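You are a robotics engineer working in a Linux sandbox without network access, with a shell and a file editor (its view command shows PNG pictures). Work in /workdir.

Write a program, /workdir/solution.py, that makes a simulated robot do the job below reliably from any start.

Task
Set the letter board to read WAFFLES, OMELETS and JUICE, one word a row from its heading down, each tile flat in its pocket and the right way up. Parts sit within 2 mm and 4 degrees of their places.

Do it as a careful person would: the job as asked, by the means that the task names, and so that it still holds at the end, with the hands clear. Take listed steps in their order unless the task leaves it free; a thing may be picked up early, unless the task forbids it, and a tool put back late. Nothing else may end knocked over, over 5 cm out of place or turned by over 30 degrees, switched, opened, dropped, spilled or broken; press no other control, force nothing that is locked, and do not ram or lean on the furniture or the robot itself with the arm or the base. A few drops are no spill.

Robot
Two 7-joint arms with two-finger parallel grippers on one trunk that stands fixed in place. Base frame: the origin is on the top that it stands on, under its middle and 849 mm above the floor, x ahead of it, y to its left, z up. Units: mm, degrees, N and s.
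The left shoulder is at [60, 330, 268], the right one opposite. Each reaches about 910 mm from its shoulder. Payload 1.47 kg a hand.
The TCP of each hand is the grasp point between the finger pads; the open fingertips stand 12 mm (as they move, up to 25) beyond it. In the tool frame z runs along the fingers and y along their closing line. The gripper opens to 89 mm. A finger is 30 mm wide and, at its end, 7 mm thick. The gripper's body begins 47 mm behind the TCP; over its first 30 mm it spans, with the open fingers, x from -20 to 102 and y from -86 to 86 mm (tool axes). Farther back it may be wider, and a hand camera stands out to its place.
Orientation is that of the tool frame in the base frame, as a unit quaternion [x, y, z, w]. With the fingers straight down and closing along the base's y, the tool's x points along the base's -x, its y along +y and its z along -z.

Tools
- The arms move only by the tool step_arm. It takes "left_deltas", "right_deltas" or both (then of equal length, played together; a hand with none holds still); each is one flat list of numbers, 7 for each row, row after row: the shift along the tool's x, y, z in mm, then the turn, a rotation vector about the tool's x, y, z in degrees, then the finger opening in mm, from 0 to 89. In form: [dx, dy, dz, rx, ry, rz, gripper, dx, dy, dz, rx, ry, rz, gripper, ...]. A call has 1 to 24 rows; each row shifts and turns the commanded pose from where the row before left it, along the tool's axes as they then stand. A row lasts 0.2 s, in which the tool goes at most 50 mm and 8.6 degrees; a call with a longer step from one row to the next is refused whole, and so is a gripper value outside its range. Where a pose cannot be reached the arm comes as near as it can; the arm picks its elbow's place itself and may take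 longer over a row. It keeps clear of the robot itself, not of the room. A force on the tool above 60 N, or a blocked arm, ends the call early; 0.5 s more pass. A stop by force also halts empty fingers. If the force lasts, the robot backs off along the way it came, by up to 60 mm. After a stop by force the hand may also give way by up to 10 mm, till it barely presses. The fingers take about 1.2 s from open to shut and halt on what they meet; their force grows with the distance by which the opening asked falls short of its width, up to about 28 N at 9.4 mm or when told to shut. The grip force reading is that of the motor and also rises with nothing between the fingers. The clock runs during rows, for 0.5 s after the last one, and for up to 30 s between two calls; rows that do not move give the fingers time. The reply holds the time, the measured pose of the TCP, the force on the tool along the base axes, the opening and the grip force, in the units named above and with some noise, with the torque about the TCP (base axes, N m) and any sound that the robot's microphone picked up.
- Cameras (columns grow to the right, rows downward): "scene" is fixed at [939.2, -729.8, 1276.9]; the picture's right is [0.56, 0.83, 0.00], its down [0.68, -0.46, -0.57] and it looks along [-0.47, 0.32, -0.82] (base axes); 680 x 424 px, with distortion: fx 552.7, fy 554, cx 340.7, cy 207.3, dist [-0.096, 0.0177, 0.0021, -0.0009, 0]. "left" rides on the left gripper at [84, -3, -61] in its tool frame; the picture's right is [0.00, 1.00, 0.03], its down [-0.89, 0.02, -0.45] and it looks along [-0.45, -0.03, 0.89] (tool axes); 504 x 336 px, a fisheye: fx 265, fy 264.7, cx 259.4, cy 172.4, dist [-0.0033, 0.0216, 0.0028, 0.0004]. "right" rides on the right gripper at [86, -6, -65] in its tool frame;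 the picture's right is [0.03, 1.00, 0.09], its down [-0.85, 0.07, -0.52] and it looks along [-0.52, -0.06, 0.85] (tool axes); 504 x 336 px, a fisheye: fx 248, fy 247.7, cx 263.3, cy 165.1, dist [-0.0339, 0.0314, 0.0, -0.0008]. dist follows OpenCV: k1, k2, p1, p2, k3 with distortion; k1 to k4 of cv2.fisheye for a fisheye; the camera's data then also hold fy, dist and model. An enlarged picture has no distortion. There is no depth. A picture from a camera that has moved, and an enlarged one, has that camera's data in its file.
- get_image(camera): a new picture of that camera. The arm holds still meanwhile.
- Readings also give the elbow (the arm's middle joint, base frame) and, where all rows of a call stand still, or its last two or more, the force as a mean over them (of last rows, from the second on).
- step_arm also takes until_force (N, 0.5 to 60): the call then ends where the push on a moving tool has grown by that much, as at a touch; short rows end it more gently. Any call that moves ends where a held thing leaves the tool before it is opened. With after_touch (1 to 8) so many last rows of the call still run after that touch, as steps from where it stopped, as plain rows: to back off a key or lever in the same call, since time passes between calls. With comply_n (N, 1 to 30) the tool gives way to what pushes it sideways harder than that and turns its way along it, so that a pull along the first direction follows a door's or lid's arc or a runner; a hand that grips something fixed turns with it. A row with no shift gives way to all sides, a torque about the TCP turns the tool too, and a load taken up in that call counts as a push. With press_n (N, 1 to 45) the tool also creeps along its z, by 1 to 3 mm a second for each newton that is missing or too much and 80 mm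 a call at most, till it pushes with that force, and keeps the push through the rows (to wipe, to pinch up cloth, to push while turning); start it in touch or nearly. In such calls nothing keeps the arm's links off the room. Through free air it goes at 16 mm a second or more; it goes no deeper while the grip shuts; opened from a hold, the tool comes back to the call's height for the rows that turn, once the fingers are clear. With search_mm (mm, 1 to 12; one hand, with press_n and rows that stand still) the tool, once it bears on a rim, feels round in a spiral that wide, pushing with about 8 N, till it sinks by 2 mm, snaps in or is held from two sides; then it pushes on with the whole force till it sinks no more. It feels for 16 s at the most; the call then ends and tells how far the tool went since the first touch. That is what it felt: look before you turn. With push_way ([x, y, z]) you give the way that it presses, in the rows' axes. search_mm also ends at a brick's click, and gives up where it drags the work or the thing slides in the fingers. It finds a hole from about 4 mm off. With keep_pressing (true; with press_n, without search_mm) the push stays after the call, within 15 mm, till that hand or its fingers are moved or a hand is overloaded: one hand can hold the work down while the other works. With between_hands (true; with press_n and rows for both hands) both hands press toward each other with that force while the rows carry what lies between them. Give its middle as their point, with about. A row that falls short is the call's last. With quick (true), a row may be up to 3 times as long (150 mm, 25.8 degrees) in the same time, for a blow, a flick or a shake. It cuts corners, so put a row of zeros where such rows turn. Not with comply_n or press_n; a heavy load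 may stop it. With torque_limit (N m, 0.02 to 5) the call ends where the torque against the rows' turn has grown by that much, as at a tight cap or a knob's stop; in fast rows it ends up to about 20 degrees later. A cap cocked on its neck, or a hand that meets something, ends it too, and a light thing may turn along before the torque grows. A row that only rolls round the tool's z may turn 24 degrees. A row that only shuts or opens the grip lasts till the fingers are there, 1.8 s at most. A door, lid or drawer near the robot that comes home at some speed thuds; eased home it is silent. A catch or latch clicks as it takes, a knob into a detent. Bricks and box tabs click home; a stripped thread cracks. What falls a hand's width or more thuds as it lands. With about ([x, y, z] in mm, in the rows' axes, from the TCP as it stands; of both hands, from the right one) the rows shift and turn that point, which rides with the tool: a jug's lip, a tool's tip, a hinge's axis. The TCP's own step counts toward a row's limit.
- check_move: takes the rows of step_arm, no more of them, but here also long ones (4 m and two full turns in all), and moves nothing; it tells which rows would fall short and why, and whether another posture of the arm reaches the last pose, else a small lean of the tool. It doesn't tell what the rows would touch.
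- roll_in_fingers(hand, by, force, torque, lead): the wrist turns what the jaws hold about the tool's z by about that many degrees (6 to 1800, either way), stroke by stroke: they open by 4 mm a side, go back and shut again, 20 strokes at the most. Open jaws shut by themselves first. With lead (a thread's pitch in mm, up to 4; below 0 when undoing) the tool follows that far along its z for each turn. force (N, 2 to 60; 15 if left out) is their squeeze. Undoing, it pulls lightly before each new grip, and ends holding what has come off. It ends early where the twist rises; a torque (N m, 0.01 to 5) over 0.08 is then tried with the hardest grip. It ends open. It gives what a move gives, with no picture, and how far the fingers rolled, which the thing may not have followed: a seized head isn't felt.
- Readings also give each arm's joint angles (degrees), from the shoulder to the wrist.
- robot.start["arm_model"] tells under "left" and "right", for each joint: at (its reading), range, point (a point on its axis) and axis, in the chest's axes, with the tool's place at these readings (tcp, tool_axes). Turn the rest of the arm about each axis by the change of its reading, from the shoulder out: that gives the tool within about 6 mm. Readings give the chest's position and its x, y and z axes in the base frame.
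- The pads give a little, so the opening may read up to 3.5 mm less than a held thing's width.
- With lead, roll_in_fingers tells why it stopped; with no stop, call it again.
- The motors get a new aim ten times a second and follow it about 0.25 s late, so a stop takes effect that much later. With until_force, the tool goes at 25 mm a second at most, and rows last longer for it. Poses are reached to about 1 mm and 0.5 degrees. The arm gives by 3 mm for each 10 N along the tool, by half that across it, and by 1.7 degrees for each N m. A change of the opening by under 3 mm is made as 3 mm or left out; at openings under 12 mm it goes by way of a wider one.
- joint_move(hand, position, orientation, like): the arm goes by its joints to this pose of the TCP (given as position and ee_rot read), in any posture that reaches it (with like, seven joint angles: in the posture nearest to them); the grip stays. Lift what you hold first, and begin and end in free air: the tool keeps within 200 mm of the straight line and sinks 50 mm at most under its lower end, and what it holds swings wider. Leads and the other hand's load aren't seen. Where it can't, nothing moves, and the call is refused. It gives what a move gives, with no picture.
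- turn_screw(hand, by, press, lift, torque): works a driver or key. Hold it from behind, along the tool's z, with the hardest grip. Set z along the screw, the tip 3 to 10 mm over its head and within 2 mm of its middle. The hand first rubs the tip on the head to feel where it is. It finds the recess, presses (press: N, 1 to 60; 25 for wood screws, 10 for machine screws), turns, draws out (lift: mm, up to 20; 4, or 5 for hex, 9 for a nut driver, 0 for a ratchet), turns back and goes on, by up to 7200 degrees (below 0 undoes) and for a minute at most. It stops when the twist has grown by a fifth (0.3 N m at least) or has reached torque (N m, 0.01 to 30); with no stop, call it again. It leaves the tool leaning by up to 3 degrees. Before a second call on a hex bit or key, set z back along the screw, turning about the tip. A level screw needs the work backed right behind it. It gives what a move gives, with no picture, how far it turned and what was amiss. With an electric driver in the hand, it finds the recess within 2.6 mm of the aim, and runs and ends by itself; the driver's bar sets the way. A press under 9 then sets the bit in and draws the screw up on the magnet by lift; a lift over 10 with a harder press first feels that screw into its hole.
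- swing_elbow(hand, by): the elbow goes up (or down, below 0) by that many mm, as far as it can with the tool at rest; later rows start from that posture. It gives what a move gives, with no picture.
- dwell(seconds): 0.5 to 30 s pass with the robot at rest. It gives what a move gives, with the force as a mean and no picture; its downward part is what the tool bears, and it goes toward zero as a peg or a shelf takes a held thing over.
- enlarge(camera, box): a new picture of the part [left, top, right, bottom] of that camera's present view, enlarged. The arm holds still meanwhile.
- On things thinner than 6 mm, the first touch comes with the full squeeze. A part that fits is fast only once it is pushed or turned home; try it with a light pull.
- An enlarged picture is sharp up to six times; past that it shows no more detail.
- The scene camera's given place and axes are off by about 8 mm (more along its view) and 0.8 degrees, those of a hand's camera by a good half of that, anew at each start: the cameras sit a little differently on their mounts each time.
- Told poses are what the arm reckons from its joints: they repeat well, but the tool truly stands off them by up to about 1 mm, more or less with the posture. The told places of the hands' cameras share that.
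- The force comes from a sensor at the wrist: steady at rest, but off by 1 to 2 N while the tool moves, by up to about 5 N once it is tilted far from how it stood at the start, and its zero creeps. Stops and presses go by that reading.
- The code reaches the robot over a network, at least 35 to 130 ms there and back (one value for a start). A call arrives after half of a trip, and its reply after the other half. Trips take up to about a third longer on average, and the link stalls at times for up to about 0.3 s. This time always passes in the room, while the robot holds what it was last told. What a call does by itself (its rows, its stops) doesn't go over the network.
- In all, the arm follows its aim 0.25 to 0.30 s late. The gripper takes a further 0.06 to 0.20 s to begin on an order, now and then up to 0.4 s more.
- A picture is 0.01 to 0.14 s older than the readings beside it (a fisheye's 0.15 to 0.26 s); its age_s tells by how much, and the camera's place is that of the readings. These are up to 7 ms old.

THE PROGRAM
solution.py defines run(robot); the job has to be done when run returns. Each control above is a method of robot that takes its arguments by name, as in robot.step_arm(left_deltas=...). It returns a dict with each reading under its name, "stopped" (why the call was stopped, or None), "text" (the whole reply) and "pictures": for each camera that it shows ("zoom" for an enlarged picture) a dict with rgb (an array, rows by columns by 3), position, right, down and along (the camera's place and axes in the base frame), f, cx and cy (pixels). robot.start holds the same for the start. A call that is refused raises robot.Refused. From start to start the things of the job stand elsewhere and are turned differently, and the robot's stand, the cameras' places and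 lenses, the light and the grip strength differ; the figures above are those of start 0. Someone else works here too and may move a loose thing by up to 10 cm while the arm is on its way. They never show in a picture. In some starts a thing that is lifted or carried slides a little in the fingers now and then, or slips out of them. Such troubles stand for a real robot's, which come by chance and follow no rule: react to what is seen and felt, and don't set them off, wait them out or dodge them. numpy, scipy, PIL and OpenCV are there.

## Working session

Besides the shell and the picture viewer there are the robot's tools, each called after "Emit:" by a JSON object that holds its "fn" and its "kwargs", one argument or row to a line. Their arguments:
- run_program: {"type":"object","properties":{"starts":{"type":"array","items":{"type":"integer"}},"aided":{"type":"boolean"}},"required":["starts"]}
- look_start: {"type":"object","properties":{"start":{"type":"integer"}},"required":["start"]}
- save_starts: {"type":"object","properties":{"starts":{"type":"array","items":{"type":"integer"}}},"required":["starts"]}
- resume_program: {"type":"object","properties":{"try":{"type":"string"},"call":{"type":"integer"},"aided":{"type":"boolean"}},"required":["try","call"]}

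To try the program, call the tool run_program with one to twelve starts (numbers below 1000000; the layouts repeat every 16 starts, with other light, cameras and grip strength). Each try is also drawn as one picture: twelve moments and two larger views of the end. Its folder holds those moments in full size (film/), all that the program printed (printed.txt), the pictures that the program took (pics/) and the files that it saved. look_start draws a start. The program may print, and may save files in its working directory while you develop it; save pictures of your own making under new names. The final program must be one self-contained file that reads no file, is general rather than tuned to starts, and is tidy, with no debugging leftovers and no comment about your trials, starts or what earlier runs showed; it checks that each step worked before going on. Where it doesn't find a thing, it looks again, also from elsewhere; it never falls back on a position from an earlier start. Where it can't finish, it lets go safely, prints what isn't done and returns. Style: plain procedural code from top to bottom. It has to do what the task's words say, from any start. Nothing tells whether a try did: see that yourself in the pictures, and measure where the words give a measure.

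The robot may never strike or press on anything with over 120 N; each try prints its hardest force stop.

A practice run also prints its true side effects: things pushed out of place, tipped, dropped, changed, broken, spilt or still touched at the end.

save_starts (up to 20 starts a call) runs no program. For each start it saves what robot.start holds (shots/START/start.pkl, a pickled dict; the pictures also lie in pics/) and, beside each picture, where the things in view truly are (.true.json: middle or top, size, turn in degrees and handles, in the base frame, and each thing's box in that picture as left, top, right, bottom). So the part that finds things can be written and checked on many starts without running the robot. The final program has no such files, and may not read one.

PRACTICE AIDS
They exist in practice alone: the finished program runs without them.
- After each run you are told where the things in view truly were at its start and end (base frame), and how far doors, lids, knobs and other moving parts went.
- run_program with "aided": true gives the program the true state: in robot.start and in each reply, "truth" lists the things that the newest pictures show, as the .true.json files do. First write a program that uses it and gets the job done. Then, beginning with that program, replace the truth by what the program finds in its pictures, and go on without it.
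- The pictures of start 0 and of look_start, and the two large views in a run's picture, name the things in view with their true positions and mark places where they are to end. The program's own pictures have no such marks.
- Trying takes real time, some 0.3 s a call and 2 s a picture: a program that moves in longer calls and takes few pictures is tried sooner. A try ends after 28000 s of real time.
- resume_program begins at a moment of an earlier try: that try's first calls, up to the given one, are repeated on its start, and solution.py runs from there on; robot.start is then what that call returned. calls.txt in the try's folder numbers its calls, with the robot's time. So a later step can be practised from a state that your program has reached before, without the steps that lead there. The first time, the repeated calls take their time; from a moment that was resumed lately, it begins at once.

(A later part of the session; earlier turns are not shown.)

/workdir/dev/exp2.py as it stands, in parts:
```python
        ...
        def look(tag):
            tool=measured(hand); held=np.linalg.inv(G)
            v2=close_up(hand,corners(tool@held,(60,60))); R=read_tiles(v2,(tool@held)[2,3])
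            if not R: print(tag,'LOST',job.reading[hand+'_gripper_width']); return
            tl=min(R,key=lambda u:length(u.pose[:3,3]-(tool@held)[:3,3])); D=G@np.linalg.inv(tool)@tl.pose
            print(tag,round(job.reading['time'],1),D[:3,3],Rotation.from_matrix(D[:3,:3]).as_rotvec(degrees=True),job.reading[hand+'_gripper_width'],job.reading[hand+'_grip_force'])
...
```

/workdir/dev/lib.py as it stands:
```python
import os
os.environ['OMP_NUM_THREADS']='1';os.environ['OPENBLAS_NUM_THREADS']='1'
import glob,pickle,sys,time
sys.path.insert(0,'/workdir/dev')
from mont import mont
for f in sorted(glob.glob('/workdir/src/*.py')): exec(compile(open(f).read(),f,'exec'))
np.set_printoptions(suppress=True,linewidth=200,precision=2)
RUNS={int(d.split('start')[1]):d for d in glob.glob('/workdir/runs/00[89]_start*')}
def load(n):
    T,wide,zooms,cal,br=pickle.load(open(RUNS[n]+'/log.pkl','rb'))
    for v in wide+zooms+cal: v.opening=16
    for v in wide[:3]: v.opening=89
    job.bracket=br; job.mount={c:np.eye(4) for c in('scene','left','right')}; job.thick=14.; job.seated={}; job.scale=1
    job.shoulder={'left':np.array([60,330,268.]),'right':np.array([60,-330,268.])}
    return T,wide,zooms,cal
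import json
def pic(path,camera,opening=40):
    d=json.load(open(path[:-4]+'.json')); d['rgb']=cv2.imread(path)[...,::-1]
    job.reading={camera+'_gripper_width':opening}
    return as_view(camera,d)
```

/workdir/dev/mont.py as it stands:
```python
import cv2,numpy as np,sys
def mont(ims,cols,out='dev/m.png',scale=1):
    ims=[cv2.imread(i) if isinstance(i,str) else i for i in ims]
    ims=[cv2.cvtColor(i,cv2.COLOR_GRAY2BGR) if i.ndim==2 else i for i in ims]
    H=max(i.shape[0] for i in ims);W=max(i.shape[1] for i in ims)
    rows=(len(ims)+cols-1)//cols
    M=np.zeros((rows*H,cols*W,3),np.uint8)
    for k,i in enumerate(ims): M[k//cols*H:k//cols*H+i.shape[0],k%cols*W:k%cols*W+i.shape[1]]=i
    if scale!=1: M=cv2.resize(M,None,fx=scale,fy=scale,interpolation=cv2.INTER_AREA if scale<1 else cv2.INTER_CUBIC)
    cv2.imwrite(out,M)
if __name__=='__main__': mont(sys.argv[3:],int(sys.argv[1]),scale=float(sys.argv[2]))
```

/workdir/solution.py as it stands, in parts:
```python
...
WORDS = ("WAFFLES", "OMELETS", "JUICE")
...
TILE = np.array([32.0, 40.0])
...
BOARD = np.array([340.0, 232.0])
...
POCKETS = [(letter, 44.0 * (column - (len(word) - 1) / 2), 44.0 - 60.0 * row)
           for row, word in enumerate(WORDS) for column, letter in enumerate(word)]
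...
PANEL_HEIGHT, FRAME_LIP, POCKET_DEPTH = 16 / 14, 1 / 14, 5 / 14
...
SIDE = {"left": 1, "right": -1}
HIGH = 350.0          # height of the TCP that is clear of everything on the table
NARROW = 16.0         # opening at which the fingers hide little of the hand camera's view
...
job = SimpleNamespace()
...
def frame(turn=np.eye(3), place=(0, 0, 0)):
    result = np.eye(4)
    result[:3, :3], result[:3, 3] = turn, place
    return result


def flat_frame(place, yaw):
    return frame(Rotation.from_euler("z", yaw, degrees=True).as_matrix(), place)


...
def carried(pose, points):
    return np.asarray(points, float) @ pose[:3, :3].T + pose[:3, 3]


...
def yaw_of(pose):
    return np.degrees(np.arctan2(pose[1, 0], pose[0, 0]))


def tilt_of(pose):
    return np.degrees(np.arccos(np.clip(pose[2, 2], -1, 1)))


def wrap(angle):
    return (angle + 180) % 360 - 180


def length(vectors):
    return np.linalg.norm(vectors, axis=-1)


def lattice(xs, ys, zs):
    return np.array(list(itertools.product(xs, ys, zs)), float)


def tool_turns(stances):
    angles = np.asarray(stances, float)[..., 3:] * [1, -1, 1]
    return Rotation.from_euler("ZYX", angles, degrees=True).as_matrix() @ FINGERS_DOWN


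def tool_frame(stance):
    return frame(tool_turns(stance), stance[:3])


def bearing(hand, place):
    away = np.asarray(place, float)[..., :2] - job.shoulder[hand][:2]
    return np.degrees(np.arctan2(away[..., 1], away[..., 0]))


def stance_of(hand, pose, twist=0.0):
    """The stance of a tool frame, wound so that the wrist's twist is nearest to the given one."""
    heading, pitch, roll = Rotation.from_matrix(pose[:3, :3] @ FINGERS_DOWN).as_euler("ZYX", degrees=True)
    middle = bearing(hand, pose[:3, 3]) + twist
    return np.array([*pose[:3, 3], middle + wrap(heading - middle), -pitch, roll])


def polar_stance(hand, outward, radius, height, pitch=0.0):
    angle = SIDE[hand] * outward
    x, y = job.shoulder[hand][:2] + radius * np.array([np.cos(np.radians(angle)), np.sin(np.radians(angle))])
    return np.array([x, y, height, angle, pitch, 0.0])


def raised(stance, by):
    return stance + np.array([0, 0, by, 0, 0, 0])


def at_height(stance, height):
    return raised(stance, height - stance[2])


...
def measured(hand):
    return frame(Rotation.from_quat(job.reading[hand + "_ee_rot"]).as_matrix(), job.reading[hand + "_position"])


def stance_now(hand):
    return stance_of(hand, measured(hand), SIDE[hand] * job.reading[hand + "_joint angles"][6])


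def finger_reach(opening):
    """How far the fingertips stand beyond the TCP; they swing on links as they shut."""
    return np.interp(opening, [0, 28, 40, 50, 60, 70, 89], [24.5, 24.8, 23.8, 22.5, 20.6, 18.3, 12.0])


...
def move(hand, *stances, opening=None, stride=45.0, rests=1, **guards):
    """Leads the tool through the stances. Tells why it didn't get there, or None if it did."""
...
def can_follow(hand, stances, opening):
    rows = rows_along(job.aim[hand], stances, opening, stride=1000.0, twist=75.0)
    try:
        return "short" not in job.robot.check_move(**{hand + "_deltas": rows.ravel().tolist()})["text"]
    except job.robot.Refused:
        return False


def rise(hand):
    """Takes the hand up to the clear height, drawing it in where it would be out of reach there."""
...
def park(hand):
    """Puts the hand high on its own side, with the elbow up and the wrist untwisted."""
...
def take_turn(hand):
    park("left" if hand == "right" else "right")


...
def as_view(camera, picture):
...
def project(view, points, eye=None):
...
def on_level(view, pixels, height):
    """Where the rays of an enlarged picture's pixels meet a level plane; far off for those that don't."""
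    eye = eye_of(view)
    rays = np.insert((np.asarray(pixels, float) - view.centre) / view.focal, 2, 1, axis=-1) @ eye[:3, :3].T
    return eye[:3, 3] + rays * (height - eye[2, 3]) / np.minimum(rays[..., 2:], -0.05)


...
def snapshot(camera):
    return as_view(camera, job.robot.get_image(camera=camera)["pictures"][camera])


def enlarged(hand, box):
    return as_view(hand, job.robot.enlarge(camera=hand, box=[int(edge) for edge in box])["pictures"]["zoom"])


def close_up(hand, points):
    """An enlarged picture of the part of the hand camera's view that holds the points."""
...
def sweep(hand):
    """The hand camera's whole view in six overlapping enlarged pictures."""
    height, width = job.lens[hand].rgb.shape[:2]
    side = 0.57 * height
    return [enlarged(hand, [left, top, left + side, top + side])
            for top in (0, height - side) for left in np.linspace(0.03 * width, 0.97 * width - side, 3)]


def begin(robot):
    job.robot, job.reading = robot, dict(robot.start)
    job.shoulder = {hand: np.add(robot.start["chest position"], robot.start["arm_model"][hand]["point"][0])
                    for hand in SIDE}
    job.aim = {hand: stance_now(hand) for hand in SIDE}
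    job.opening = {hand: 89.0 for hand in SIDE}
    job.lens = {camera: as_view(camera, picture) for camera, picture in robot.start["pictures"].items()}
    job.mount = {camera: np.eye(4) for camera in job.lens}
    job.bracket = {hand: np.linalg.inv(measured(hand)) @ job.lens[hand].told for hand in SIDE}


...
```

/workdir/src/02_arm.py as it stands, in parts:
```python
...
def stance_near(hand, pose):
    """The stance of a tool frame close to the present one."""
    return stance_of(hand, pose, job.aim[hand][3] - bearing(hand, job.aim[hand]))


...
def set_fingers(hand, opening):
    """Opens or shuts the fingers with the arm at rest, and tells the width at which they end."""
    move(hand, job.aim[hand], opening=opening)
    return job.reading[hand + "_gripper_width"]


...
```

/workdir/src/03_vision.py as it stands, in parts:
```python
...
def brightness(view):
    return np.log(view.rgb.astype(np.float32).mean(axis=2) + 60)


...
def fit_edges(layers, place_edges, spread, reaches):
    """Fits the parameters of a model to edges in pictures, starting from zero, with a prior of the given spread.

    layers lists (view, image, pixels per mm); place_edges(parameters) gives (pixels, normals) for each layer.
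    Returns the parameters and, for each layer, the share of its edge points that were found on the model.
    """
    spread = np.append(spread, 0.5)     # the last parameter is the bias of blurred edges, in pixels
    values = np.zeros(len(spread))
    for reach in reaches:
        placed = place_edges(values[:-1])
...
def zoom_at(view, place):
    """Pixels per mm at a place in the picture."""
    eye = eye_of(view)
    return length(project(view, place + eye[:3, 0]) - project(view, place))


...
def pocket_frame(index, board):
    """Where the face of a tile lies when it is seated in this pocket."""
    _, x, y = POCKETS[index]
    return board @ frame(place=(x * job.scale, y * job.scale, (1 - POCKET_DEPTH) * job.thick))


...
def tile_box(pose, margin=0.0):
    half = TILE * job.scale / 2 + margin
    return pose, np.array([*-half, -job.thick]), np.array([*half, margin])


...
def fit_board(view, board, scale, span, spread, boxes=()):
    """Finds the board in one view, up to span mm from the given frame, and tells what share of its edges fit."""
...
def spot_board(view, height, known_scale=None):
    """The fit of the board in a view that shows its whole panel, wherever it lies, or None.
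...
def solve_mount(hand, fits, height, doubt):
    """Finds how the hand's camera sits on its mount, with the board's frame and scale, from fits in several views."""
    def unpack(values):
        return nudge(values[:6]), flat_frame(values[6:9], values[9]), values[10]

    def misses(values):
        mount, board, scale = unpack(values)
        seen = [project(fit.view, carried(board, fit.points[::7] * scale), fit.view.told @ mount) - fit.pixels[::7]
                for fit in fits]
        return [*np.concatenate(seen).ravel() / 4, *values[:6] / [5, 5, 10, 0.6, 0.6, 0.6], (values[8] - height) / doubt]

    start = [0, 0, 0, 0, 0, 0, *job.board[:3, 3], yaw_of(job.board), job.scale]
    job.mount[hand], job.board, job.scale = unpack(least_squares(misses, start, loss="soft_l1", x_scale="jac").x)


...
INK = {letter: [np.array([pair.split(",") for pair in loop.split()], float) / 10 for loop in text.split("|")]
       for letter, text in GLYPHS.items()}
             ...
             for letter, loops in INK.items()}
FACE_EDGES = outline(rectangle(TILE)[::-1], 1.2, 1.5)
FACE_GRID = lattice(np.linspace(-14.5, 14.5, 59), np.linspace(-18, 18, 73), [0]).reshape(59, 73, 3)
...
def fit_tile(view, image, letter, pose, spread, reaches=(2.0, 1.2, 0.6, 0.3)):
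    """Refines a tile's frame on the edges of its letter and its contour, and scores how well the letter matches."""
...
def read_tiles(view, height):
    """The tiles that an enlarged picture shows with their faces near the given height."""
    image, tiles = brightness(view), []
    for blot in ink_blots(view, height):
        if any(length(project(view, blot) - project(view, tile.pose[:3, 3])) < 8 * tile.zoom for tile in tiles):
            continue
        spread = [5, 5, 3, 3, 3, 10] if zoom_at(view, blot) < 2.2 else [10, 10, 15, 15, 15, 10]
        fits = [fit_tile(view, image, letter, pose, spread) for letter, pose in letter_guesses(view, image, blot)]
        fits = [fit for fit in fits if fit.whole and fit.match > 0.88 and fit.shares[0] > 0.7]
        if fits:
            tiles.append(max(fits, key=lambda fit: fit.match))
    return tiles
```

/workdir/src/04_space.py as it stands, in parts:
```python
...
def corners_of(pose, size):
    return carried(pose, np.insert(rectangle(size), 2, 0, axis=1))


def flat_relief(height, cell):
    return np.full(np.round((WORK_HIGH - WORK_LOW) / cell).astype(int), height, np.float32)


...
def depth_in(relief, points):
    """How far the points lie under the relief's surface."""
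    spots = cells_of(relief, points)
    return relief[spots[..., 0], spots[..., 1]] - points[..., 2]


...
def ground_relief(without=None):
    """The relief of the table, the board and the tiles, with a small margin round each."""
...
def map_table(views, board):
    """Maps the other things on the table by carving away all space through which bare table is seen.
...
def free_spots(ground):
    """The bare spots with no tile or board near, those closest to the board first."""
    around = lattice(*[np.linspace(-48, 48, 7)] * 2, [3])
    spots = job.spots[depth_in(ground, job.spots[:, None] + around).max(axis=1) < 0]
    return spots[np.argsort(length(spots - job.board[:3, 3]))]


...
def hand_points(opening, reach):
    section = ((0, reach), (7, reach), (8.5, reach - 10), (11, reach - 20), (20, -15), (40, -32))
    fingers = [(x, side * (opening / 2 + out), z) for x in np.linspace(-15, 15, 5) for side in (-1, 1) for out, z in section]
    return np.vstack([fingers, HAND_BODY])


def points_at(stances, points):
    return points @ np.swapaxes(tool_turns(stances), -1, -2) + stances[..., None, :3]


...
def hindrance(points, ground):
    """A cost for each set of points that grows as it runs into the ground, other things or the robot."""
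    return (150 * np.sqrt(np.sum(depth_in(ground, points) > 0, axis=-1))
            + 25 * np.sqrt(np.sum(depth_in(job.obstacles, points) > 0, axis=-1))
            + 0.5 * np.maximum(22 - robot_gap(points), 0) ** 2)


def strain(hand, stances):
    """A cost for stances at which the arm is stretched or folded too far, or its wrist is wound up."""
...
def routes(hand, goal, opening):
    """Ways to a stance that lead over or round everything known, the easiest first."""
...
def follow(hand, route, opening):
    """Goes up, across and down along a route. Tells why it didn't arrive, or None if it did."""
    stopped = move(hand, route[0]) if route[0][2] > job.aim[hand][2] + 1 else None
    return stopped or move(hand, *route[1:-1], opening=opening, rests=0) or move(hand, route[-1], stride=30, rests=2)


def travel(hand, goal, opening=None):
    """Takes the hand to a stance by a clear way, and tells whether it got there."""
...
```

```bash
cd /workdir; cat > src/05_finding.py <<'EOF'


# ---------------------------------------------------------------- finding things

# Stances for looking over the table, as (degrees outward, distance from the shoulder, pitch).
OUTLOOKS = ((65, 280, 0), (25, 480, 40), (5, 400, 0), (-10, 520, 35), (-35, 500, 35), (-50, 280, 0))
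# Stances for calibrating a camera, as (shift along the rows, height over the board, twist).
CALIBRATION = ((0, 260, 0), (-50, 200, -120), (40, 110, -100), (0, 90, 0), (-40, 110, 100), (50, 200, 120))


def distance_to(hand, place):
    return length(np.asarray(place)[..., :2] - job.shoulder[hand][:2])


def board_hand():
    return min(job.calibrated or SIDE, key=lambda hand: distance_to(hand, job.board[:3, 3]))


def overhead(hand, place, height):
    """An upright stance over a place, or as near to that as the arm is at ease."""
    nearest, farthest = (np.interp(height, [100, HIGH], limits) for limits in ([195, 280], [690, 560]))
    return polar_stance(hand, SIDE[hand] * bearing(hand, place), np.clip(distance_to(hand, place), nearest, farthest), height)


def outlooks(near=None):
    """Takes a hand to one stance for looking over the table after another, and yields that hand.

    When something is sought near a place, the looks begin there and come from new angles each time.
    """
    stances = [(hand, polar_stance(hand, outward, radius, HIGH, pitch)) for hand in SIDE for outward, radius, pitch in OUTLOOKS]
    if near is not None:
        stances.sort(key=lambda pair: (pair[0] != job.hand, length(pair[1][:2] - near[:2])))
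        stances = [(job.hand, overhead(job.hand, near, height)) for height in (190, HIGH)] + stances
        stances = [(hand, stance + job.chance.uniform(-1, 1, 6) * [20, 20, 0, 30, 0, 0]) for hand, stance in stances]
    for hand, stance in stances:
        take_turn(hand)
        if travel(hand, stance, NARROW):
            yield hand


def sight_board(hand, around, span=0):
    """Measures the board round a frame from where the hand is, and tells whether it is still about there."""
    boxes = [tile_box(tile.pose, 2) for tile in job.tiles]
    if job.load:
        boxes.append(tile_box(measured(hand) @ job.load.pose, 2))
    size = 2.2 * (measured(hand)[2, 3] - job.board[2, 3] + 55)
    fit = fit_board(close_up(hand, corners_of(around, (size, size))), job.board, job.scale, span, [3, 3, 2, 0.3, 0.3, 1], boxes)
    if fit.share > 0.55:
        job.board = flat_frame(fit.pose[:3, 3], yaw_of(fit.pose))
    return fit.share > 0.55


def seek_board():
    """Finds roughly where the board has gone."""
    for hand in outlooks(job.board[:3, 3]):
        fit = spot_board(snapshot(hand), job.board[2, 3], job.scale)
        if fit:
            turn = wrap(yaw_of(fit.pose) - yaw_of(job.board))
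            if len(job.seated) > len(POCKETS) / 2:      # too few pockets show to tell the way round
                turn = wrap(2 * turn) / 2
            job.board = flat_frame((*fit.pose[:2, 3], job.board[2, 3]), yaw_of(job.board) + turn)
            return


def find_board():
    """Measures the board from above, after seeking it if it has been moved."""
    for _ in range(4):
        hand = board_hand()
        take_turn(hand)
        if travel(hand, overhead(hand, job.board[:3, 3], 190), NARROW) and sight_board(hand, job.board, span=14):
            job.board_moved = False
            return
        seek_board()
    raise RuntimeError("the board is no longer to be seen")


def feel(hand, place, yaw):
    """The height of the surface at a place, by a light touch of the fingertips from above, or None."""
    heading = bearing(hand, place)
    stance = np.array([*place, heading + wrap(2 * (yaw - heading)) / 2, 0, 0])
    if move(hand, raised(stance, 70), raised(stance, 45), opening=NARROW):
        return None
    touched = move(hand, raised(stance, 8), stride=2, until_force=4)
    height = measured(hand)[2, 3] - finger_reach(NARROW)
    move(hand, raised(stance, 100), rests=2)
    return height if touched else None


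def calibrate(hand):
    """Finds the camera's mount and the board's frame and scale, by several looks and a touch. Tells if it could."""
    take_turn(hand)
    middle, height, fits = overhead(hand, job.board[:3, 3], HIGH), job.board[2, 3], []
    if not travel(hand, middle, NARROW):
        return False
    for along, above, twist in CALIBRATION:
        move(hand, at_height(middle, height + above) + [*job.board[:2, 0] * along, 0, twist, 0, 0], rests=3)
        box = np.tile(job.lens[hand].rgb.shape[1::-1], 2) * [0.26, 0.03, 0.74, 0.75]
        fit = fit_board(enlarged(hand, box), job.board, job.scale, 18, [10, 10, 15, 1, 1, 3])
        if fit.share > 0.5:
            fits.append(fit)
            if solve_mount(hand, fits, height, 10) > 3:
                return False
        elif not fits:
            return False
    if len(fits) < len(CALIBRATION) - 1:
        return False
    height = feel(hand, job.board[:3, 3], yaw_of(job.board) + 45)
    return height is not None and sight_board(hand, job.board) and solve_mount(hand, fits, height, 0.1) < 3


def calibrate_hands():
    for hand in sorted(SIDE, key=lambda hand: -distance_to(hand, job.board[:3, 3])):
        for _ in range(3):
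            if distance_to(hand, job.board[:3, 3]) > 690:
                break
            before = job.mount[hand], job.board, job.scale
            if calibrate(hand):
                job.calibrated.append(hand)
                break
            job.mount[hand], job.board, job.scale = before
            seek_board()
    if not job.calibrated:
        raise RuntimeError("the board could not be measured")


def measure_thickness():
    """Touches the table near the board: the panel's height over it tells how thick the tiles are."""
    hand = board_hand()
    take_turn(hand)
    spots = free_spots(ground_relief())
    for spot in spots[np.abs(distance_to(hand, spots) - 430) < 170][:60:12]:
        if travel(hand, overhead(hand, spot, 90), NARROW):
            height = feel(hand, spot, bearing(hand, spot))
            if height is not None and 9.5 < (job.board[2, 3] - height) / PANEL_HEIGHT < 19.5:
                job.table, job.thick = height, (job.board[2, 3] - height) / PANEL_HEIGHT
                return
    raise RuntimeError("the table's height could not be felt")


def sits_in(tile, index):
    """Whether a closely seen tile is the right one for a pocket and lies flat and upright in it."""
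    offset = np.linalg.inv(pocket_frame(index, job.board)) @ tile.pose
    turn = wrap(2 * yaw_of(offset)) / 2 if tile.letter in REVERSIBLE else yaw_of(offset)
    return (tile.letter == POCKETS[index][0] and length(offset[:2, 3]) < 3 and abs(turn) < 4
            and offset[2, 3] < 0.55 * POCKET_DEPTH * job.thick and tilt_of(offset) < 2.5)


def forget(tiles):
    job.tiles = [tile for tile in job.tiles if all(tile is not other for other in tiles)]


def notice(view, height):
    """Takes the tiles that a picture shows into the records. Returns the pockets that it shows to be rightly filled."""
    filled = set()
    for tile in read_tiles(view, height):
        def apart(pose):
            return length(on_level(view, project(view, tile.pose[:3, 3]), pose[2, 3]) - pose[:3, 3])

        close = tile.zoom > CLOSE_ZOOM and tile.match > 0.93
        tile.trust = 2 if close else tile.match + 0.1 * (view.camera in job.calibrated)
        index = min(range(len(POCKETS)), key=lambda index: apart(pocket_frame(index, job.board)))
        earlier = [other for other in job.tiles if apart(other.pose) < 24 * job.scale]
        if close and sits_in(tile, index):
            filled.add(index)
            forget(earlier)
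        elif index in job.seated and apart(pocket_frame(index, job.board)) < 8 and (
                tile.letter == POCKETS[index][0] or tile.match < 0.95):
            continue
        elif all(tile.trust >= other.trust for other in earlier):
            if tilt_of(tile.pose) < 4 or not close:
                tile.pose = flat_frame(tile.pose[:3, 3], yaw_of(tile.pose))
            forget(earlier)
            job.tiles.append(tile)
    job.seated |= filled
    return filled


def open_pockets(letter):
    return [index for index, pocket in enumerate(POCKETS) if pocket[0] == letter and index not in job.seated]


def missing_letters():
    """The letters that are still wanted more often than they are known to lie about."""
    return "".join(letter * (len(open_pockets(letter)) - sum(tile.letter == letter for tile in job.tiles)) for letter in INK)


def seek_tiles():
    """Looks for the missing tiles, first where one was last missed."""
    for hand in outlooks(job.missed_at):
        for view in sweep(hand):
            for height in (job.table + job.thick, job.board[2, 3] + job.thick):
                notice(view, height)
        if not missing_letters():
            return


def look_at(hand, tile):
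    """Renews a tile's record from a close look. Returns the new record, or None if the tile isn't loose there."""
    forget([tile])
    place = job.missed_at = tile.pose[:3, 3]
    view = close_up(hand, corners_of(tile.pose, (95, 95)))
    for change in (0, 1, -1, 2):
        notice(view, place[2] + change * job.thick)
        found = [other for other in job.tiles if other.letter == tile.letter and length(other.pose[:2, 3] - place[:2]) < 27]
        if found:
            return found[-1]
    return None


def inspect(hand, index, size):
    """Looks closely at a pocket, which stays on record as filled only if it is seen to be."""
    job.seated.discard(index)
    pocket = pocket_frame(index, job.board)
    job.missed_at = pocket[:3, 3]
    filled = notice(close_up(hand, corners_of(pocket, (size, size))), pocket[2, 3])
    job.board_moved |= index not in filled
    return filled


def check_board():
    """Looks over the finished board again, and tells whether every tile still sits rightly."""
    find_board()
    hand, unchecked = board_hand(), set(job.seated)
    while unchecked:
        index = min(unchecked, key=lambda index: length(np.subtract(POCKETS[index][1:], (0, -16))))
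        if travel(hand, overhead(hand, pocket_frame(index, job.board)[:3, 3], job.board[2, 3] + 85), NARROW):
            unchecked -= inspect(hand, index, 130)
        unchecked.discard(index)
    return len(job.seated) == len(POCKETS)


def survey():
    """Looks over the table, calibrates the hands' cameras on the board, and records the tiles and what is in the way."""
    for attempt in range(3):
        wide, zoomed = [], []
        for hand in outlooks(job.missed_at if attempt else None):
            wide.append(snapshot(hand))
            zoomed += sweep(hand)
        fits = [fit for fit in (spot_board(view, job.board[2, 3]) for view in wide) if fit]
        if fits:
            break
    else:
        raise RuntimeError("the board is not to be seen")
    first = max(fits, key=lambda fit: fit.share * zoom_at(fit.view, fit.pose[:3, 3]))
    job.board, job.scale = first.pose, first.scale
    job.thick *= job.scale
    calibrate_hands()
    job.table = job.board[2, 3] - PANEL_HEIGHT * job.thick
    for view in zoomed:
        notice(view, job.table + job.thick)
    map_table(wide, (spot_board(first.view, job.board[2, 3], job.scale) or first).pose)
    measure_thickness()
EOF
cat > src/06_handling.py <<'EOF'


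# ---------------------------------------------------------------- choosing a grip

REGRIP_COST = 130     # of putting a tile down to take it anew, in the units of the other costs


def list_grips():
    """All ways to hold a tile, in its frame: by its ends, sides or corners, leaning, off centre, deep or shallow."""
    width, height = TILE * job.scale
    slant = np.degrees(np.arctan2(width, height))
    across = np.hypot(width, height)
    # Heading, width between the fingers, length of the gripped sides and cost of each way to close on a tile.
    ways = ((0, height, width, 0), (90, width, height, 40), (slant, across, 8, 90), (-slant, across, 8, 90))
    shallow, deep = (1 - POCKET_DEPTH) * job.thick, job.thick - 2
    grips = []
    for (heading, span, side, cost), half_turn, pitch, shift, depth, play in itertools.product(
            ways, (0, 180), (0, 15, -15, 30, -30, 45, 58), (0, 4, -4, 8, -8, 12, -12, 16, -16), (shallow, deep), (13, 6)):
        turn, reach = tool_turns((0, 0, 0, heading + half_turn, pitch, 0)), finger_reach(span)
        pad = lattice(np.arange(-15, 16), [0], reach - np.arange(20)) @ turn.T
        contact = turn @ (-15 * np.clip(pitch / 40, -1, 1), 0, reach)
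        place = carried(flat_frame((0, 0, 0), heading), (shift, 0, -depth)) - (*contact[:2], pad[:, 2].min())
        area = np.sum(((pad + place)[:, 2] < 0) & (length((pad + place)[:, :2]) < side / 2))
        if area > 35 and (depth == deep or side > 10 and abs(pitch) <= 30 and area > 70):
            tool = frame(turn, place)
            grips.append(SimpleNamespace(
                tool=tool, width=span, opening=span + play, seats=depth == shallow,
                points=carried(tool, hand_points(span + play, reach)).astype(np.float32),
                cost=cost + 1.2 * abs(pitch) + 1.5 * abs(shift) + 2500 / area + 3 * (13 - play)))
    return sorted(grips, key=lambda grip: grip.cost)


def rate_grips(tile, grips):
    """Plans for taking a tile with either hand and any of the grips, each with its cost and, if it fits, a pocket."""
    ground = ground_relief(without=tile)
    tools, points = np.array([grip.tool for grip in grips]), np.array([grip.points for grip in grips])
    seats = np.array([grip.seats for grip in grips])
    taking = np.array([grip.cost for grip in grips]) + hindrance(carried(tile.pose, points), ground)
    for setback in job.setbacks:
        offsets = np.linalg.inv(setback) @ tile.pose @ tools
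        alike = np.trace(offsets[:, :3, :3], axis1=1, axis2=2) > 2.85
        taking += (length(offsets[:, :3, 3]) < 45) * (40 + 70 * alike)
    underside = lattice(*(np.linspace(-0.5, 0.5, 4) * side for side in TILE * job.scale), [0.3 * job.thick])
    pockets = {index: pocket_frame(index, job.board) for index in open_pockets(tile.letter)}
    placing = {index: hindrance(carried(pocket, points[seats]), ground)
               + 1000 * (depth_in(ground, carried(pocket, underside * [1, 1, -1])).max() > 0)
               for index, pocket in pockets.items()}
    plans = []
    for hand in SIDE:
        stances = stance_of(hand, tile.pose @ tools)
        onward = np.full((1 + len(pockets), len(grips)), np.inf)
        onward[0] = REGRIP_COST + 150 * (hand not in job.calibrated)
        if hand in job.calibrated:
            for row, index in enumerate(pockets, 1):
                onward[row, seats] = placing[index] + 3 * strain(hand, stance_of(hand, pockets[index] @ tools[seats]))
        way = stances - job.aim[hand]
        costs = taking + strain(hand, stances) + onward.min(axis=0) + 0.04 * (length(way[:, :3]) + length(way[:, 3:]))
        plans += [SimpleNamespace(hand=hand, grip=grip, stance=stance, cost=cost, pocket=[None, *pockets][choice])
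                  for grip, stance, cost, choice in zip(grips, stances, costs, onward.argmin(axis=0))]
    return plans


def next_tile(tiles):
    """The tile to deal with first: one that lies on something else, or else the one that is easiest to take."""
    def urgency(tile):
        ease = min(plan.cost for plan in rate_grips(tile, job.grips[:60]))
        return ease - 30 * max(tile.pose[2, 3] - job.table - job.thick - 4, 0)

    return min(tiles, key=urgency)


def backed_off(stance):
    """The stance from which the hand looks at a tile and goes down to it."""
    return raised(stance, 40) - 15 * np.append(tool_turns(stance)[:, 2], [0, 0, 0])


def approach(tile, all_the_way):
    """Brings a hand over a tile, for the best grip that the arm can get to, or over. Returns that plan, or None."""
    plans = rate_grips(tile, job.grips)
    for _ in range(70):
        plan = min(plans, key=lambda plan: plan.cost)
        hand, opening = plan.hand, plan.grip.opening
        take_turn(hand)
        for route in routes(hand, backed_off(plan.stance), opening)[::3]:
            if can_follow(hand, route + [plan.stance] * all_the_way, opening):
                if not follow(hand, route, opening):
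                    return plan
                break
        for other in plans:
            other.cost += 20 * (other.hand == hand and length((other.stance - plan.stance)[3:]) < 1)
        plan.cost = np.inf
    job.setbacks.append(tile.pose)
    return None


# ---------------------------------------------------------------- taking and placing a tile

def holding():
    """Whether the fingers still hold their tile. A lost one will be sought where the hand is."""
    if job.load and job.reading[job.load.hand + "_gripper_width"] < job.load.width - 6:
        job.missed_at, job.load = measured(job.load.hand)[:3, 3], None
    return job.load is not None


def pick_up(tile):
    """Looks at a tile closely, grips it and lifts it. Returns the plan that was followed, or None."""
    first = approach(tile, all_the_way=False)
    tile = first and look_at(first.hand, tile)
    plan = tile and approach(tile, all_the_way=True)
    if not plan:
        return None
    hand, grip = plan.hand, plan.grip
    if hand != first.hand or length(plan.stance - first.stance) > 20:
        again = look_at(hand, tile)
        if not again or length(again.pose[:2, 3] - tile.pose[:2, 3]) > 2.5:
            job.setbacks.append(tool_frame(first.stance))
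            return None
    if move(hand, plan.stance, stride=4, until_force=6):
        move(hand, raised(job.aim[hand], 1.5))
    deep_enough = stance_now(hand)[2] < plan.stance[2] + 4.5
    if not deep_enough or abs(set_fingers(hand, grip.width - 10) - grip.width) > 4:
        job.setbacks.append(tool_frame(plan.stance))
        set_fingers(hand, grip.opening)
        move(hand, backed_off(plan.stance), stride=15)
        return None
    forget([tile])
    job.load = SimpleNamespace(hand=hand, letter=tile.letter, pose=np.linalg.inv(grip.tool), width=grip.width,
                               opening=grip.opening)
    move(hand, raised(plan.stance, 12), backed_off(plan.stance), stride=12, rests=0)
    return plan if holding() else None


def measure_load(hand):
    """Sees how the tile sits in the fingers, and tells whether that is still near enough to how it was taken."""
    expected = measured(hand) @ job.load.pose
    view = close_up(hand, corners_of(expected, (60, 60)))
    for tile in read_tiles(view, expected[2, 3]):
        if tile.letter in REVERSIBLE and abs(wrap(yaw_of(tile.pose) - yaw_of(expected))) > 90:
            tile = fit_tile(view, brightness(view), tile.letter, tile.pose @ flat_frame((0, 0, 0), 180), CLOSE_SPREAD)
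        offset = np.linalg.inv(expected) @ tile.pose
        if tile.letter == job.load.letter and length(offset[:3, 3]) < 12 and max(tilt_of(offset), abs(yaw_of(offset))) < 12:
            job.load.pose = job.load.pose @ offset
            return True
    return False


def line_up(hand, target):
    """Brings the held tile exactly to a frame. Each move ends a little off, so the hand comes anew till it is right."""
    stance = stance_near(hand, target @ np.linalg.inv(job.load.pose))
    underside = frame(place=(0, 0, -job.thick))
    for attempt in range(12):
        aside = job.chance.choice([-1, 1], 6) * [2, 2, 0, 1, 0, 0]
        if move(hand, at_height(stance, job.aim[hand][2]) + aside) or move(hand, stance, stride=8):
            return False
        miss = corners_of(measured(hand) @ job.load.pose @ underside, TILE) - corners_of(target @ underside, TILE)
        if np.abs(miss @ target[:3, :2]).max() < 0.3 + 0.02 * attempt:
            break
    return True


def let_go(hand):
    set_fingers(hand, job.load.opening)
    job.load = None
    move(hand, raised(job.aim[hand], 12), backed_off(job.aim[hand]), stride=15, rests=2)


def seat_tile(hand, index):
    """Lowers the held tile into its pocket and lets go. Where it lands on the rim, it is measured and tried anew."""
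    depth = POCKET_DEPTH * job.thick
    for shift in ((0, 0), (0, 0), (0.6, 0), (-0.6, 0), (0, 0.6), (0, -0.6), (0.6, 0.6), (-0.6, -0.6), (0.6, -0.6), (-0.6, 0.6)):
        # The tile waits a little short of the pocket, so that the camera sees both.
        hover = raised(stance_of(hand, pocket_frame(index, job.board) @ np.linalg.inv(job.load.pose)), job.thick + HEADROOM + 1)
        hover[:3] -= 20 * flat_frame((0, 0, 0), hover[3])[:3, 0]
        if not (travel(hand, hover) and holding() and measure_load(hand)):
            return
        if not sight_board(hand, pocket_frame(index, job.board)):
            job.board_moved = True
            return
        pocket = pocket_frame(index, job.board)
        if not (line_up(hand, pocket @ frame(place=(*shift, job.thick - depth + 2))) and holding()):
            return
        seat_height = (pocket @ np.linalg.inv(job.load.pose))[2, 3]
        move(hand, at_height(job.aim[hand], seat_height - 3), stride=1.5, until_force=4)
        if not holding():
            return
        if stance_now(hand)[2] < seat_height + 0.55 * depth:
            let_go(hand)
            inspect(hand, index, 90)
            return
        move(hand, at_height(job.aim[hand], hover[2]), stride=10)


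def put_down(hand):
    """Lays the held tile on a bare spot where it is easy to take, or else on what is beneath it."""
    ground, now, to_tool = ground_relief(), job.aim[hand], np.linalg.inv(job.load.pose)
    yaw = yaw_of(measured(hand) @ job.load.pose)
    poses = np.array([flat_frame(spot + (0, 0, job.thick), yaw + turn)
                      for spot in free_spots(ground)[:500] for turn in range(20, 360, 40)]).reshape(-1, 4, 4)
    if len(poses):
        stances = stance_of(hand, poses @ to_tool)
        costs = (hindrance(points_at(raised(stances, 3), hand_points(job.load.opening, finger_reach(0))), ground)
                 + strain(hand, stances) + 0.1 * (length((stances - now)[:, :3]) + length((stances - now)[:, 3:]))
                 + np.maximum(np.abs(distance_to(board_hand(), poses[:, :3, 3]) - 430) - 180, 0))
        for choice in np.argsort(costs)[:100:10]:
            if not holding() or travel(hand, backed_off(stances[choice])):
                break
    if holding():
        over_table = (measured(hand) @ job.load.pose)[2, 3] - job.thick - job.table
        move(hand, raised(job.aim[hand], -over_table - 3), stride=3, until_force=4)
    if holding():
        pose = measured(hand) @ job.load.pose
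        job.tiles.append(SimpleNamespace(letter=job.load.letter, pose=flat_frame(pose[:3, 3], yaw_of(pose)), trust=0))
        let_go(hand)
EOF
cat > src/07_job.py <<'EOF'


# ---------------------------------------------------------------- the job

def begin(robot):
    job.robot, job.reading, job.chance = robot, dict(robot.start), np.random.default_rng(0)
    job.shoulder = {hand: np.add(robot.start["chest position"], robot.start["arm_model"][hand]["point"][0])
                    for hand in SIDE}
    job.aim = {hand: stance_now(hand) for hand in SIDE}
    job.opening = {hand: 89.0 for hand in SIDE}
    job.lens = {hand: as_view(hand, robot.start["pictures"][hand]) for hand in SIDE}
    job.bracket = {hand: np.linalg.inv(measured(hand)) @ job.lens[hand].told for hand in SIDE}
    job.mount = {hand: np.eye(4) for hand in SIDE}
    job.hand, job.calibrated, job.load = "left", [], None
    job.tiles, job.seated, job.setbacks = [], set(), []
    # Until the survey has measured them: a board of the usual size somewhere ahead, and tall things everywhere.
    job.scale, job.thick, job.table = 1.0, 14.0, -5.0
    job.board, job.board_moved = frame(place=(400, 0, job.table + PANEL_HEIGHT * job.thick)), False
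    job.missed_at = job.board[:3, 3]
    job.obstacles, job.spots = flat_relief(TALLEST, 4.0), np.zeros((0, 3))


def set_tiles():
    """Does whatever is most needed next, till the board is finished and checked or nothing helps."""
    job.grips, sought, fruitless = list_grips(), "", 0
    for _ in range(6 * len(POCKETS)):
        if job.board_moved:
            find_board()
        wanted = [tile for tile in job.tiles if open_pockets(tile.letter)]
        if len(job.seated) == len(POCKETS):
            job.tiles = []
            if check_board():
                return
        elif len(missing_letters()) > len(sought) or not wanted:
            seek_tiles()
            sought = missing_letters()
            fruitless += bool(sought)
            if fruitless > 4:
                raise RuntimeError(f"no tile is to be seen for {sought}")
        else:
            job.tiles = wanted
            plan = pick_up(next_tile(wanted))
            if plan and plan.pocket is not None:
                seat_tile(plan.hand, plan.pocket)
            if holding():
                put_down(job.load.hand)
    raise RuntimeError("too many tries failed")


def run(robot):
    begin(robot)
    try:
        for hand in SIDE:
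            rise(hand)
        for hand in sorted(SIDE, key=lambda hand: -SIDE[hand] * job.aim[hand][1]):
            park(hand)
        survey()
        set_tiles()
        print("The board reads", ", ".join(WORDS))
    except (RuntimeError, robot.Refused) as trouble:
        empty = " ".join(letter for index, (letter, _, _) in enumerate(POCKETS) if index not in job.seated)
        print(f"Not finished, as {trouble}. Letters not set: {empty}")
    if holding():
        put_down(job.load.hand)
    park(job.hand)
EOF
python - <<'EOF'
s=open('/workdir/src/03_vision.py').read()
s=s.replace('''    """Finds how the hand's camera sits on its mount, with the board's frame and scale, from fits in several views."""
''','''    """Finds how the hand's camera sits on its mount, with the board's frame and scale, from fits in several views.

    Returns by how many pixels the views then still disagree.
    """
''').replace('''    job.mount[hand], job.board, job.scale = unpack(least_squares(misses, start, loss="soft_l1", x_scale="jac").x)
''','''    result = least_squares(misses, start, loss="soft_l1", x_scale="jac")
    job.mount[hand], job.board, job.scale = unpack(result.x)
    return 4 * np.percentile(np.abs(result.fun), 95)
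''').replace('''        spread = [5, 5, 3, 3, 3, 10] if zoom_at(view, blot) < 2.2 else [10, 10, 15, 15, 15, 10]
''','''        spread = CLOSE_SPREAD if zoom_at(view, blot) > CLOSE_ZOOM else FAR_SPREAD
''').replace('''FACE_EDGES = ''','''REVERSIBLE = "IO"     # letters that look the same upside down
CLOSE_ZOOM = 2.2      # pixels per mm from which a picture tells a tile's height and tilt
CLOSE_SPREAD, FAR_SPREAD = [10, 10, 15, 15, 15, 10], [5, 5, 3, 3, 3, 10]
FACE_EDGES = ''',1)
open('/workdir/src/03_vision.py','w').write(s)
EOF
cat > dev/debug.py <<'EOF'


# ======== development logging
import pickle,time,traceback
np.set_printoptions(suppress=True,linewidth=220,precision=2)
_T0=time.time(); _LOG=[]; _N={'check':0,'nope':0}
def _p(*a): print(f"[{job.reading['time']:.0f}s/{time.time()-_T0:.0f}]",*a,flush=True)
def _d(D): return np.r_[D[:3,3],Rotation.from_matrix(D[:3,:3]).as_rotvec(degrees=True)]
def _wrap(name,after,before=None):
    f=globals()[name]
    def g(*a,**k):
        c=before(*a,**k) if before else None
        r=f(*a,**k); after(r,c,*a,**k); return r
    globals()[name]=g
def _cf(r,c,*a): _N['check']+=1; _N['nope']+=not r
_wrap('can_follow',_cf)
def _mv(r,c,hand,*st,**k):
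    if r and not ('until_force' in k and 'as was asked' in r): _p('MOVE STOP',hand,r[:150],'goal',st[-1],'now',stance_now(hand),job.reading[hand+'_joint angles'],job.reading[hand+'_gripper_width'])
    if k.get('stride')==1.5: _p('  insert dz',round(stance_now(hand)[2]-st[-1][2]-3,2),'drift',(stance_now(hand)-c)[[0,1,3]],'RIM' if stance_now(hand)[2]-st[-1][2]-3>.55*POCKET_DEPTH*job.thick else '',_d(np.linalg.inv(_N['target'])@measured(hand)@job.load.pose))
    if k.get('stride')==4 and r: _p('  PICK TOUCH',stance_now(hand)-st[-1],job.reading[hand+'_ft_force'])
    _N['moves']=_N.get('moves',0)+1
_wrap('move',_mv,lambda hand,*a,**k:stance_now(hand))
_wrap('travel',lambda r,c,hand,goal,*a:r or _p('TRAVEL FAIL',hand,goal,job.aim[hand]))
_wrap('follow',lambda r,c,hand,route,op:(max(s[2] for s in route)>max(c[2],route[-1][2])+15) and _p('  lifted',hand,np.array([s[2] for s in route]).round(),'LOAD' if job.load else ''),lambda hand,*a:job.aim[hand])
_wrap('solve_mount',lambda r,c,hand,fits,h,d:_p(' mount',hand,len(fits),round(fits[-1].share,2),round(r,2),_d(job.mount[hand]),_d(job.board),round(job.scale,4)))
_wrap('calibrate',lambda r,c,hand:r or _p('CALIBRATION FAIL',hand))
_wrap('feel',lambda r,c,hand,p,y:_p(' feel',hand,p,r))
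_wrap('seek_board',lambda r,c:_p('SEEK BOARD',_d(job.board)))
_wrap('find_board',lambda r,c:_p('find board',_d(job.board)))
_wrap('seek_tiles',lambda r,c:_p('SEEK TILES',c,'->',missing_letters(),[(t.letter,_d(t.pose).round()) for t in job.tiles if t.letter in c]),lambda:missing_letters())
def _fb(r,c,*a): _N['fit']=r
_wrap('fit_board',_fb)
_wrap('sight_board',lambda r,c,*a,**k:_p('  board' if r else '  BOARD LOST',round(_N['fit'].share,2),len(getattr(_N['fit'],'points',[])),_d(np.linalg.inv(c)@_N['fit'].pose)),lambda *a,**k:job.board)
def _sv(r,c):
    _p('survey',len(job.tiles),'missing',missing_letters(),'thick',round(job.thick,2),'table',round(job.table,2),'spots',len(job.spots),job.calibrated)
    _LOG.append(('survey',{k:v for k,v in vars(job).items() if k in('board','scale','thick','table','mount','bracket','tiles','obstacles','spots','calibrated','shoulder')})); _LOG[-1]=pickle.loads(pickle.dumps(_LOG[-1]))
_wrap('survey',_sv)
_wrap('map_table',lambda r,c,views,board:_LOG.append(('wide',views,board)))
def _ap(r,c,tile,all_the_way):
    if not r: _p('APPROACH FAIL',tile.letter,_d(tile.pose))
    elif all_the_way or _N['nope']>c: _p('take' if all_the_way else ' over',tile.letter,_d(tile.pose).round(1),r.hand,'grip',stance_of(r.hand,r.grip.tool).round(),round(r.grip.width),round(r.grip.opening),'pocket',r.pocket,'cost',round(r.cost),'nope',_N['nope']-c,np.round(job.reading[r.hand+'_joint angles']))
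_wrap('approach',_ap,lambda *a,**k:_N['nope'])
def _la(r,c,hand,tile):
    if not r: _p('TILE NOT THERE',tile.letter,_d(tile.pose))
    else: _LOG.append(('look',hand,r,measured(hand),_N['view']))
_wrap('look_at',_la)
def _cu(r,c,*a): _N['view']=r
_wrap('close_up',_cu)
_wrap('pick_up',lambda r,c,tile:r or _p('PICK FAIL',tile.letter,job.reading[job.hand+'_gripper_width']))
_wrap('measure_load',lambda r,c,hand:_p('  held' if r else '  HELD BAD',_d(np.linalg.inv(c)@job.load.pose),job.reading[hand+'_gripper_width']),lambda hand:job.load.pose)
def _lu(r,c,hand,target): _N['target']=target; _N['tries']=(_N['moves']-c)//2
_wrap('line_up',_lu,lambda *a:_N['moves'])
def _si(r,c,tile,index):
    if index==_N.get('index'):
        _p('  seated' if r else '  NOT SEATED',index,tile.letter,round(tile.match,3),_d(np.linalg.inv(pocket_frame(index,job.board))@tile.pose),'tries',_N.get('tries'),'side',round(wrap(job.aim[job.hand][3]-yaw_of(job.board))))
_wrap('sits_in',_si)
_wrap('inspect',lambda r,c,hand,index,size:(_N.pop('index'),index in r or _p('INSPECT FAIL',index)),lambda hand,index,size:_N.update(index=index))
_wrap('put_down',lambda r,c,hand:_p('PUT DOWN',hand,job.aim[hand]))
_wrap('holding',lambda r,c:c and not r and _p('DROPPED',c.letter,job.missed_at),lambda:job.load)
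_run=run
def run(robot):
    _LOG.append(('truth',robot.start.get('truth')))
    try: _run(robot)
    except Exception: traceback.print_exc(); print('CRASH')
    _p('end',len(job.seated),_N['check'],'checks'); pickle.dump(_LOG,open('log.pkl','wb')); print(' '*2500)
EOF
cat > build.sh <<'EOF'
#!/bin/bash
cd /workdir; if [ "$1" = final ]; then cat src/*.py > solution.py; else cat src/*.py dev/debug.py "$@" > solution.py; fi; python -c "import solution" && wc -l solution.py
EOF
chmod +x build.sh; ./build.sh
cd dev; cat > t13.py <<'EOF'
from lib import *
for n in (map(int,sys.argv[1:]) if sys.argv[1:] else sorted(RUNS,key=lambda n:n%16)):
    T,wide,zooms,cal=load(n); job.board,job.scale,job.mount,job.tiles=pickle.load(open(f'state{n}.pkl','rb')); job.table=T[0]['foot_top_z'][0]; job.thick=(job.board[2,3]-job.table)/PANEL_HEIGHT
    for t in job.tiles: t.pose=flat_frame((*t.pose[:2,3],job.table+job.thick),yaw_of(t.pose))
    job.seated=set(); job.setbacks=[]; job.load=None; job.calibrated=[h for h in SIDE if distance_to(h,job.board[:3,3])<690]
    job.aim={h:polar_stance(h,35,400,410) for h in SIDE}
    t0=time.time(); map_table(wide[4:],job.board); t1=time.time(); job.grips=list_grips(); t2=time.time(); next_tile(job.tiles); t3=time.time()
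    print(n,'spots',len(job.spots),len(free_spots(ground_relief())),len(job.grips),np.diff([t0,t1,t2,t3]))
    for t in job.tiles:
        t0=time.time(); p=min(rate_grips(t,job.grips),key=lambda p:p.cost); t1=time.time()
        if p.cost>75:
            r=routes(p.hand,backed_off(p.stance),50)
            print('   ',t.letter,t.pose[:2,3].round(),p.hand,stance_of(p.hand,p.grip.tool).round(),round(p.grip.opening-p.grip.width),p.pocket,round(p.cost),np.diff([t0,t1,time.time()]))
EOF
python t13.py 1 7 14
```

```text
1488 solution.py
1 spots 517 75 1240 [1.25 0.25 0.12]
    W [ 173. -259.] right [ -5.   0.  17. 180. -15.   0.] 13 0 87 [0.07 0.2 ]
    S [107. 237.] left [ 18.   0.  18.  -0. -30.   0.] 13 13 148 [0.07 0.23]
7 spots 705 156 1208 [1.02 0.25 0.13]
    L [ 45. 234.] left [ -0. -15.  20. -90. -30.   0.] 13 4 158 [0.08 0.21]
14 spots 776 287 1116 [1.03 0.25 0.11]
    F [741.  25.] right [-0. -5. 19. 90. 15.  0.] 13 2 114 [0.07 0.18]
    U [  3. 204.] left [  0.  -1.  19. -90. -15.   0.] 13 15 106 [0.05 0.18]
    L [ 113. -225.] left [  1.   0.  19.   0. -15.   0.] 13 4 105 [0.07 0.2 ]
    J [  7. -81.] left [  -1.    0.   19. -180.  -15.    0.] 13 14 79 [0.06 0.21]
```

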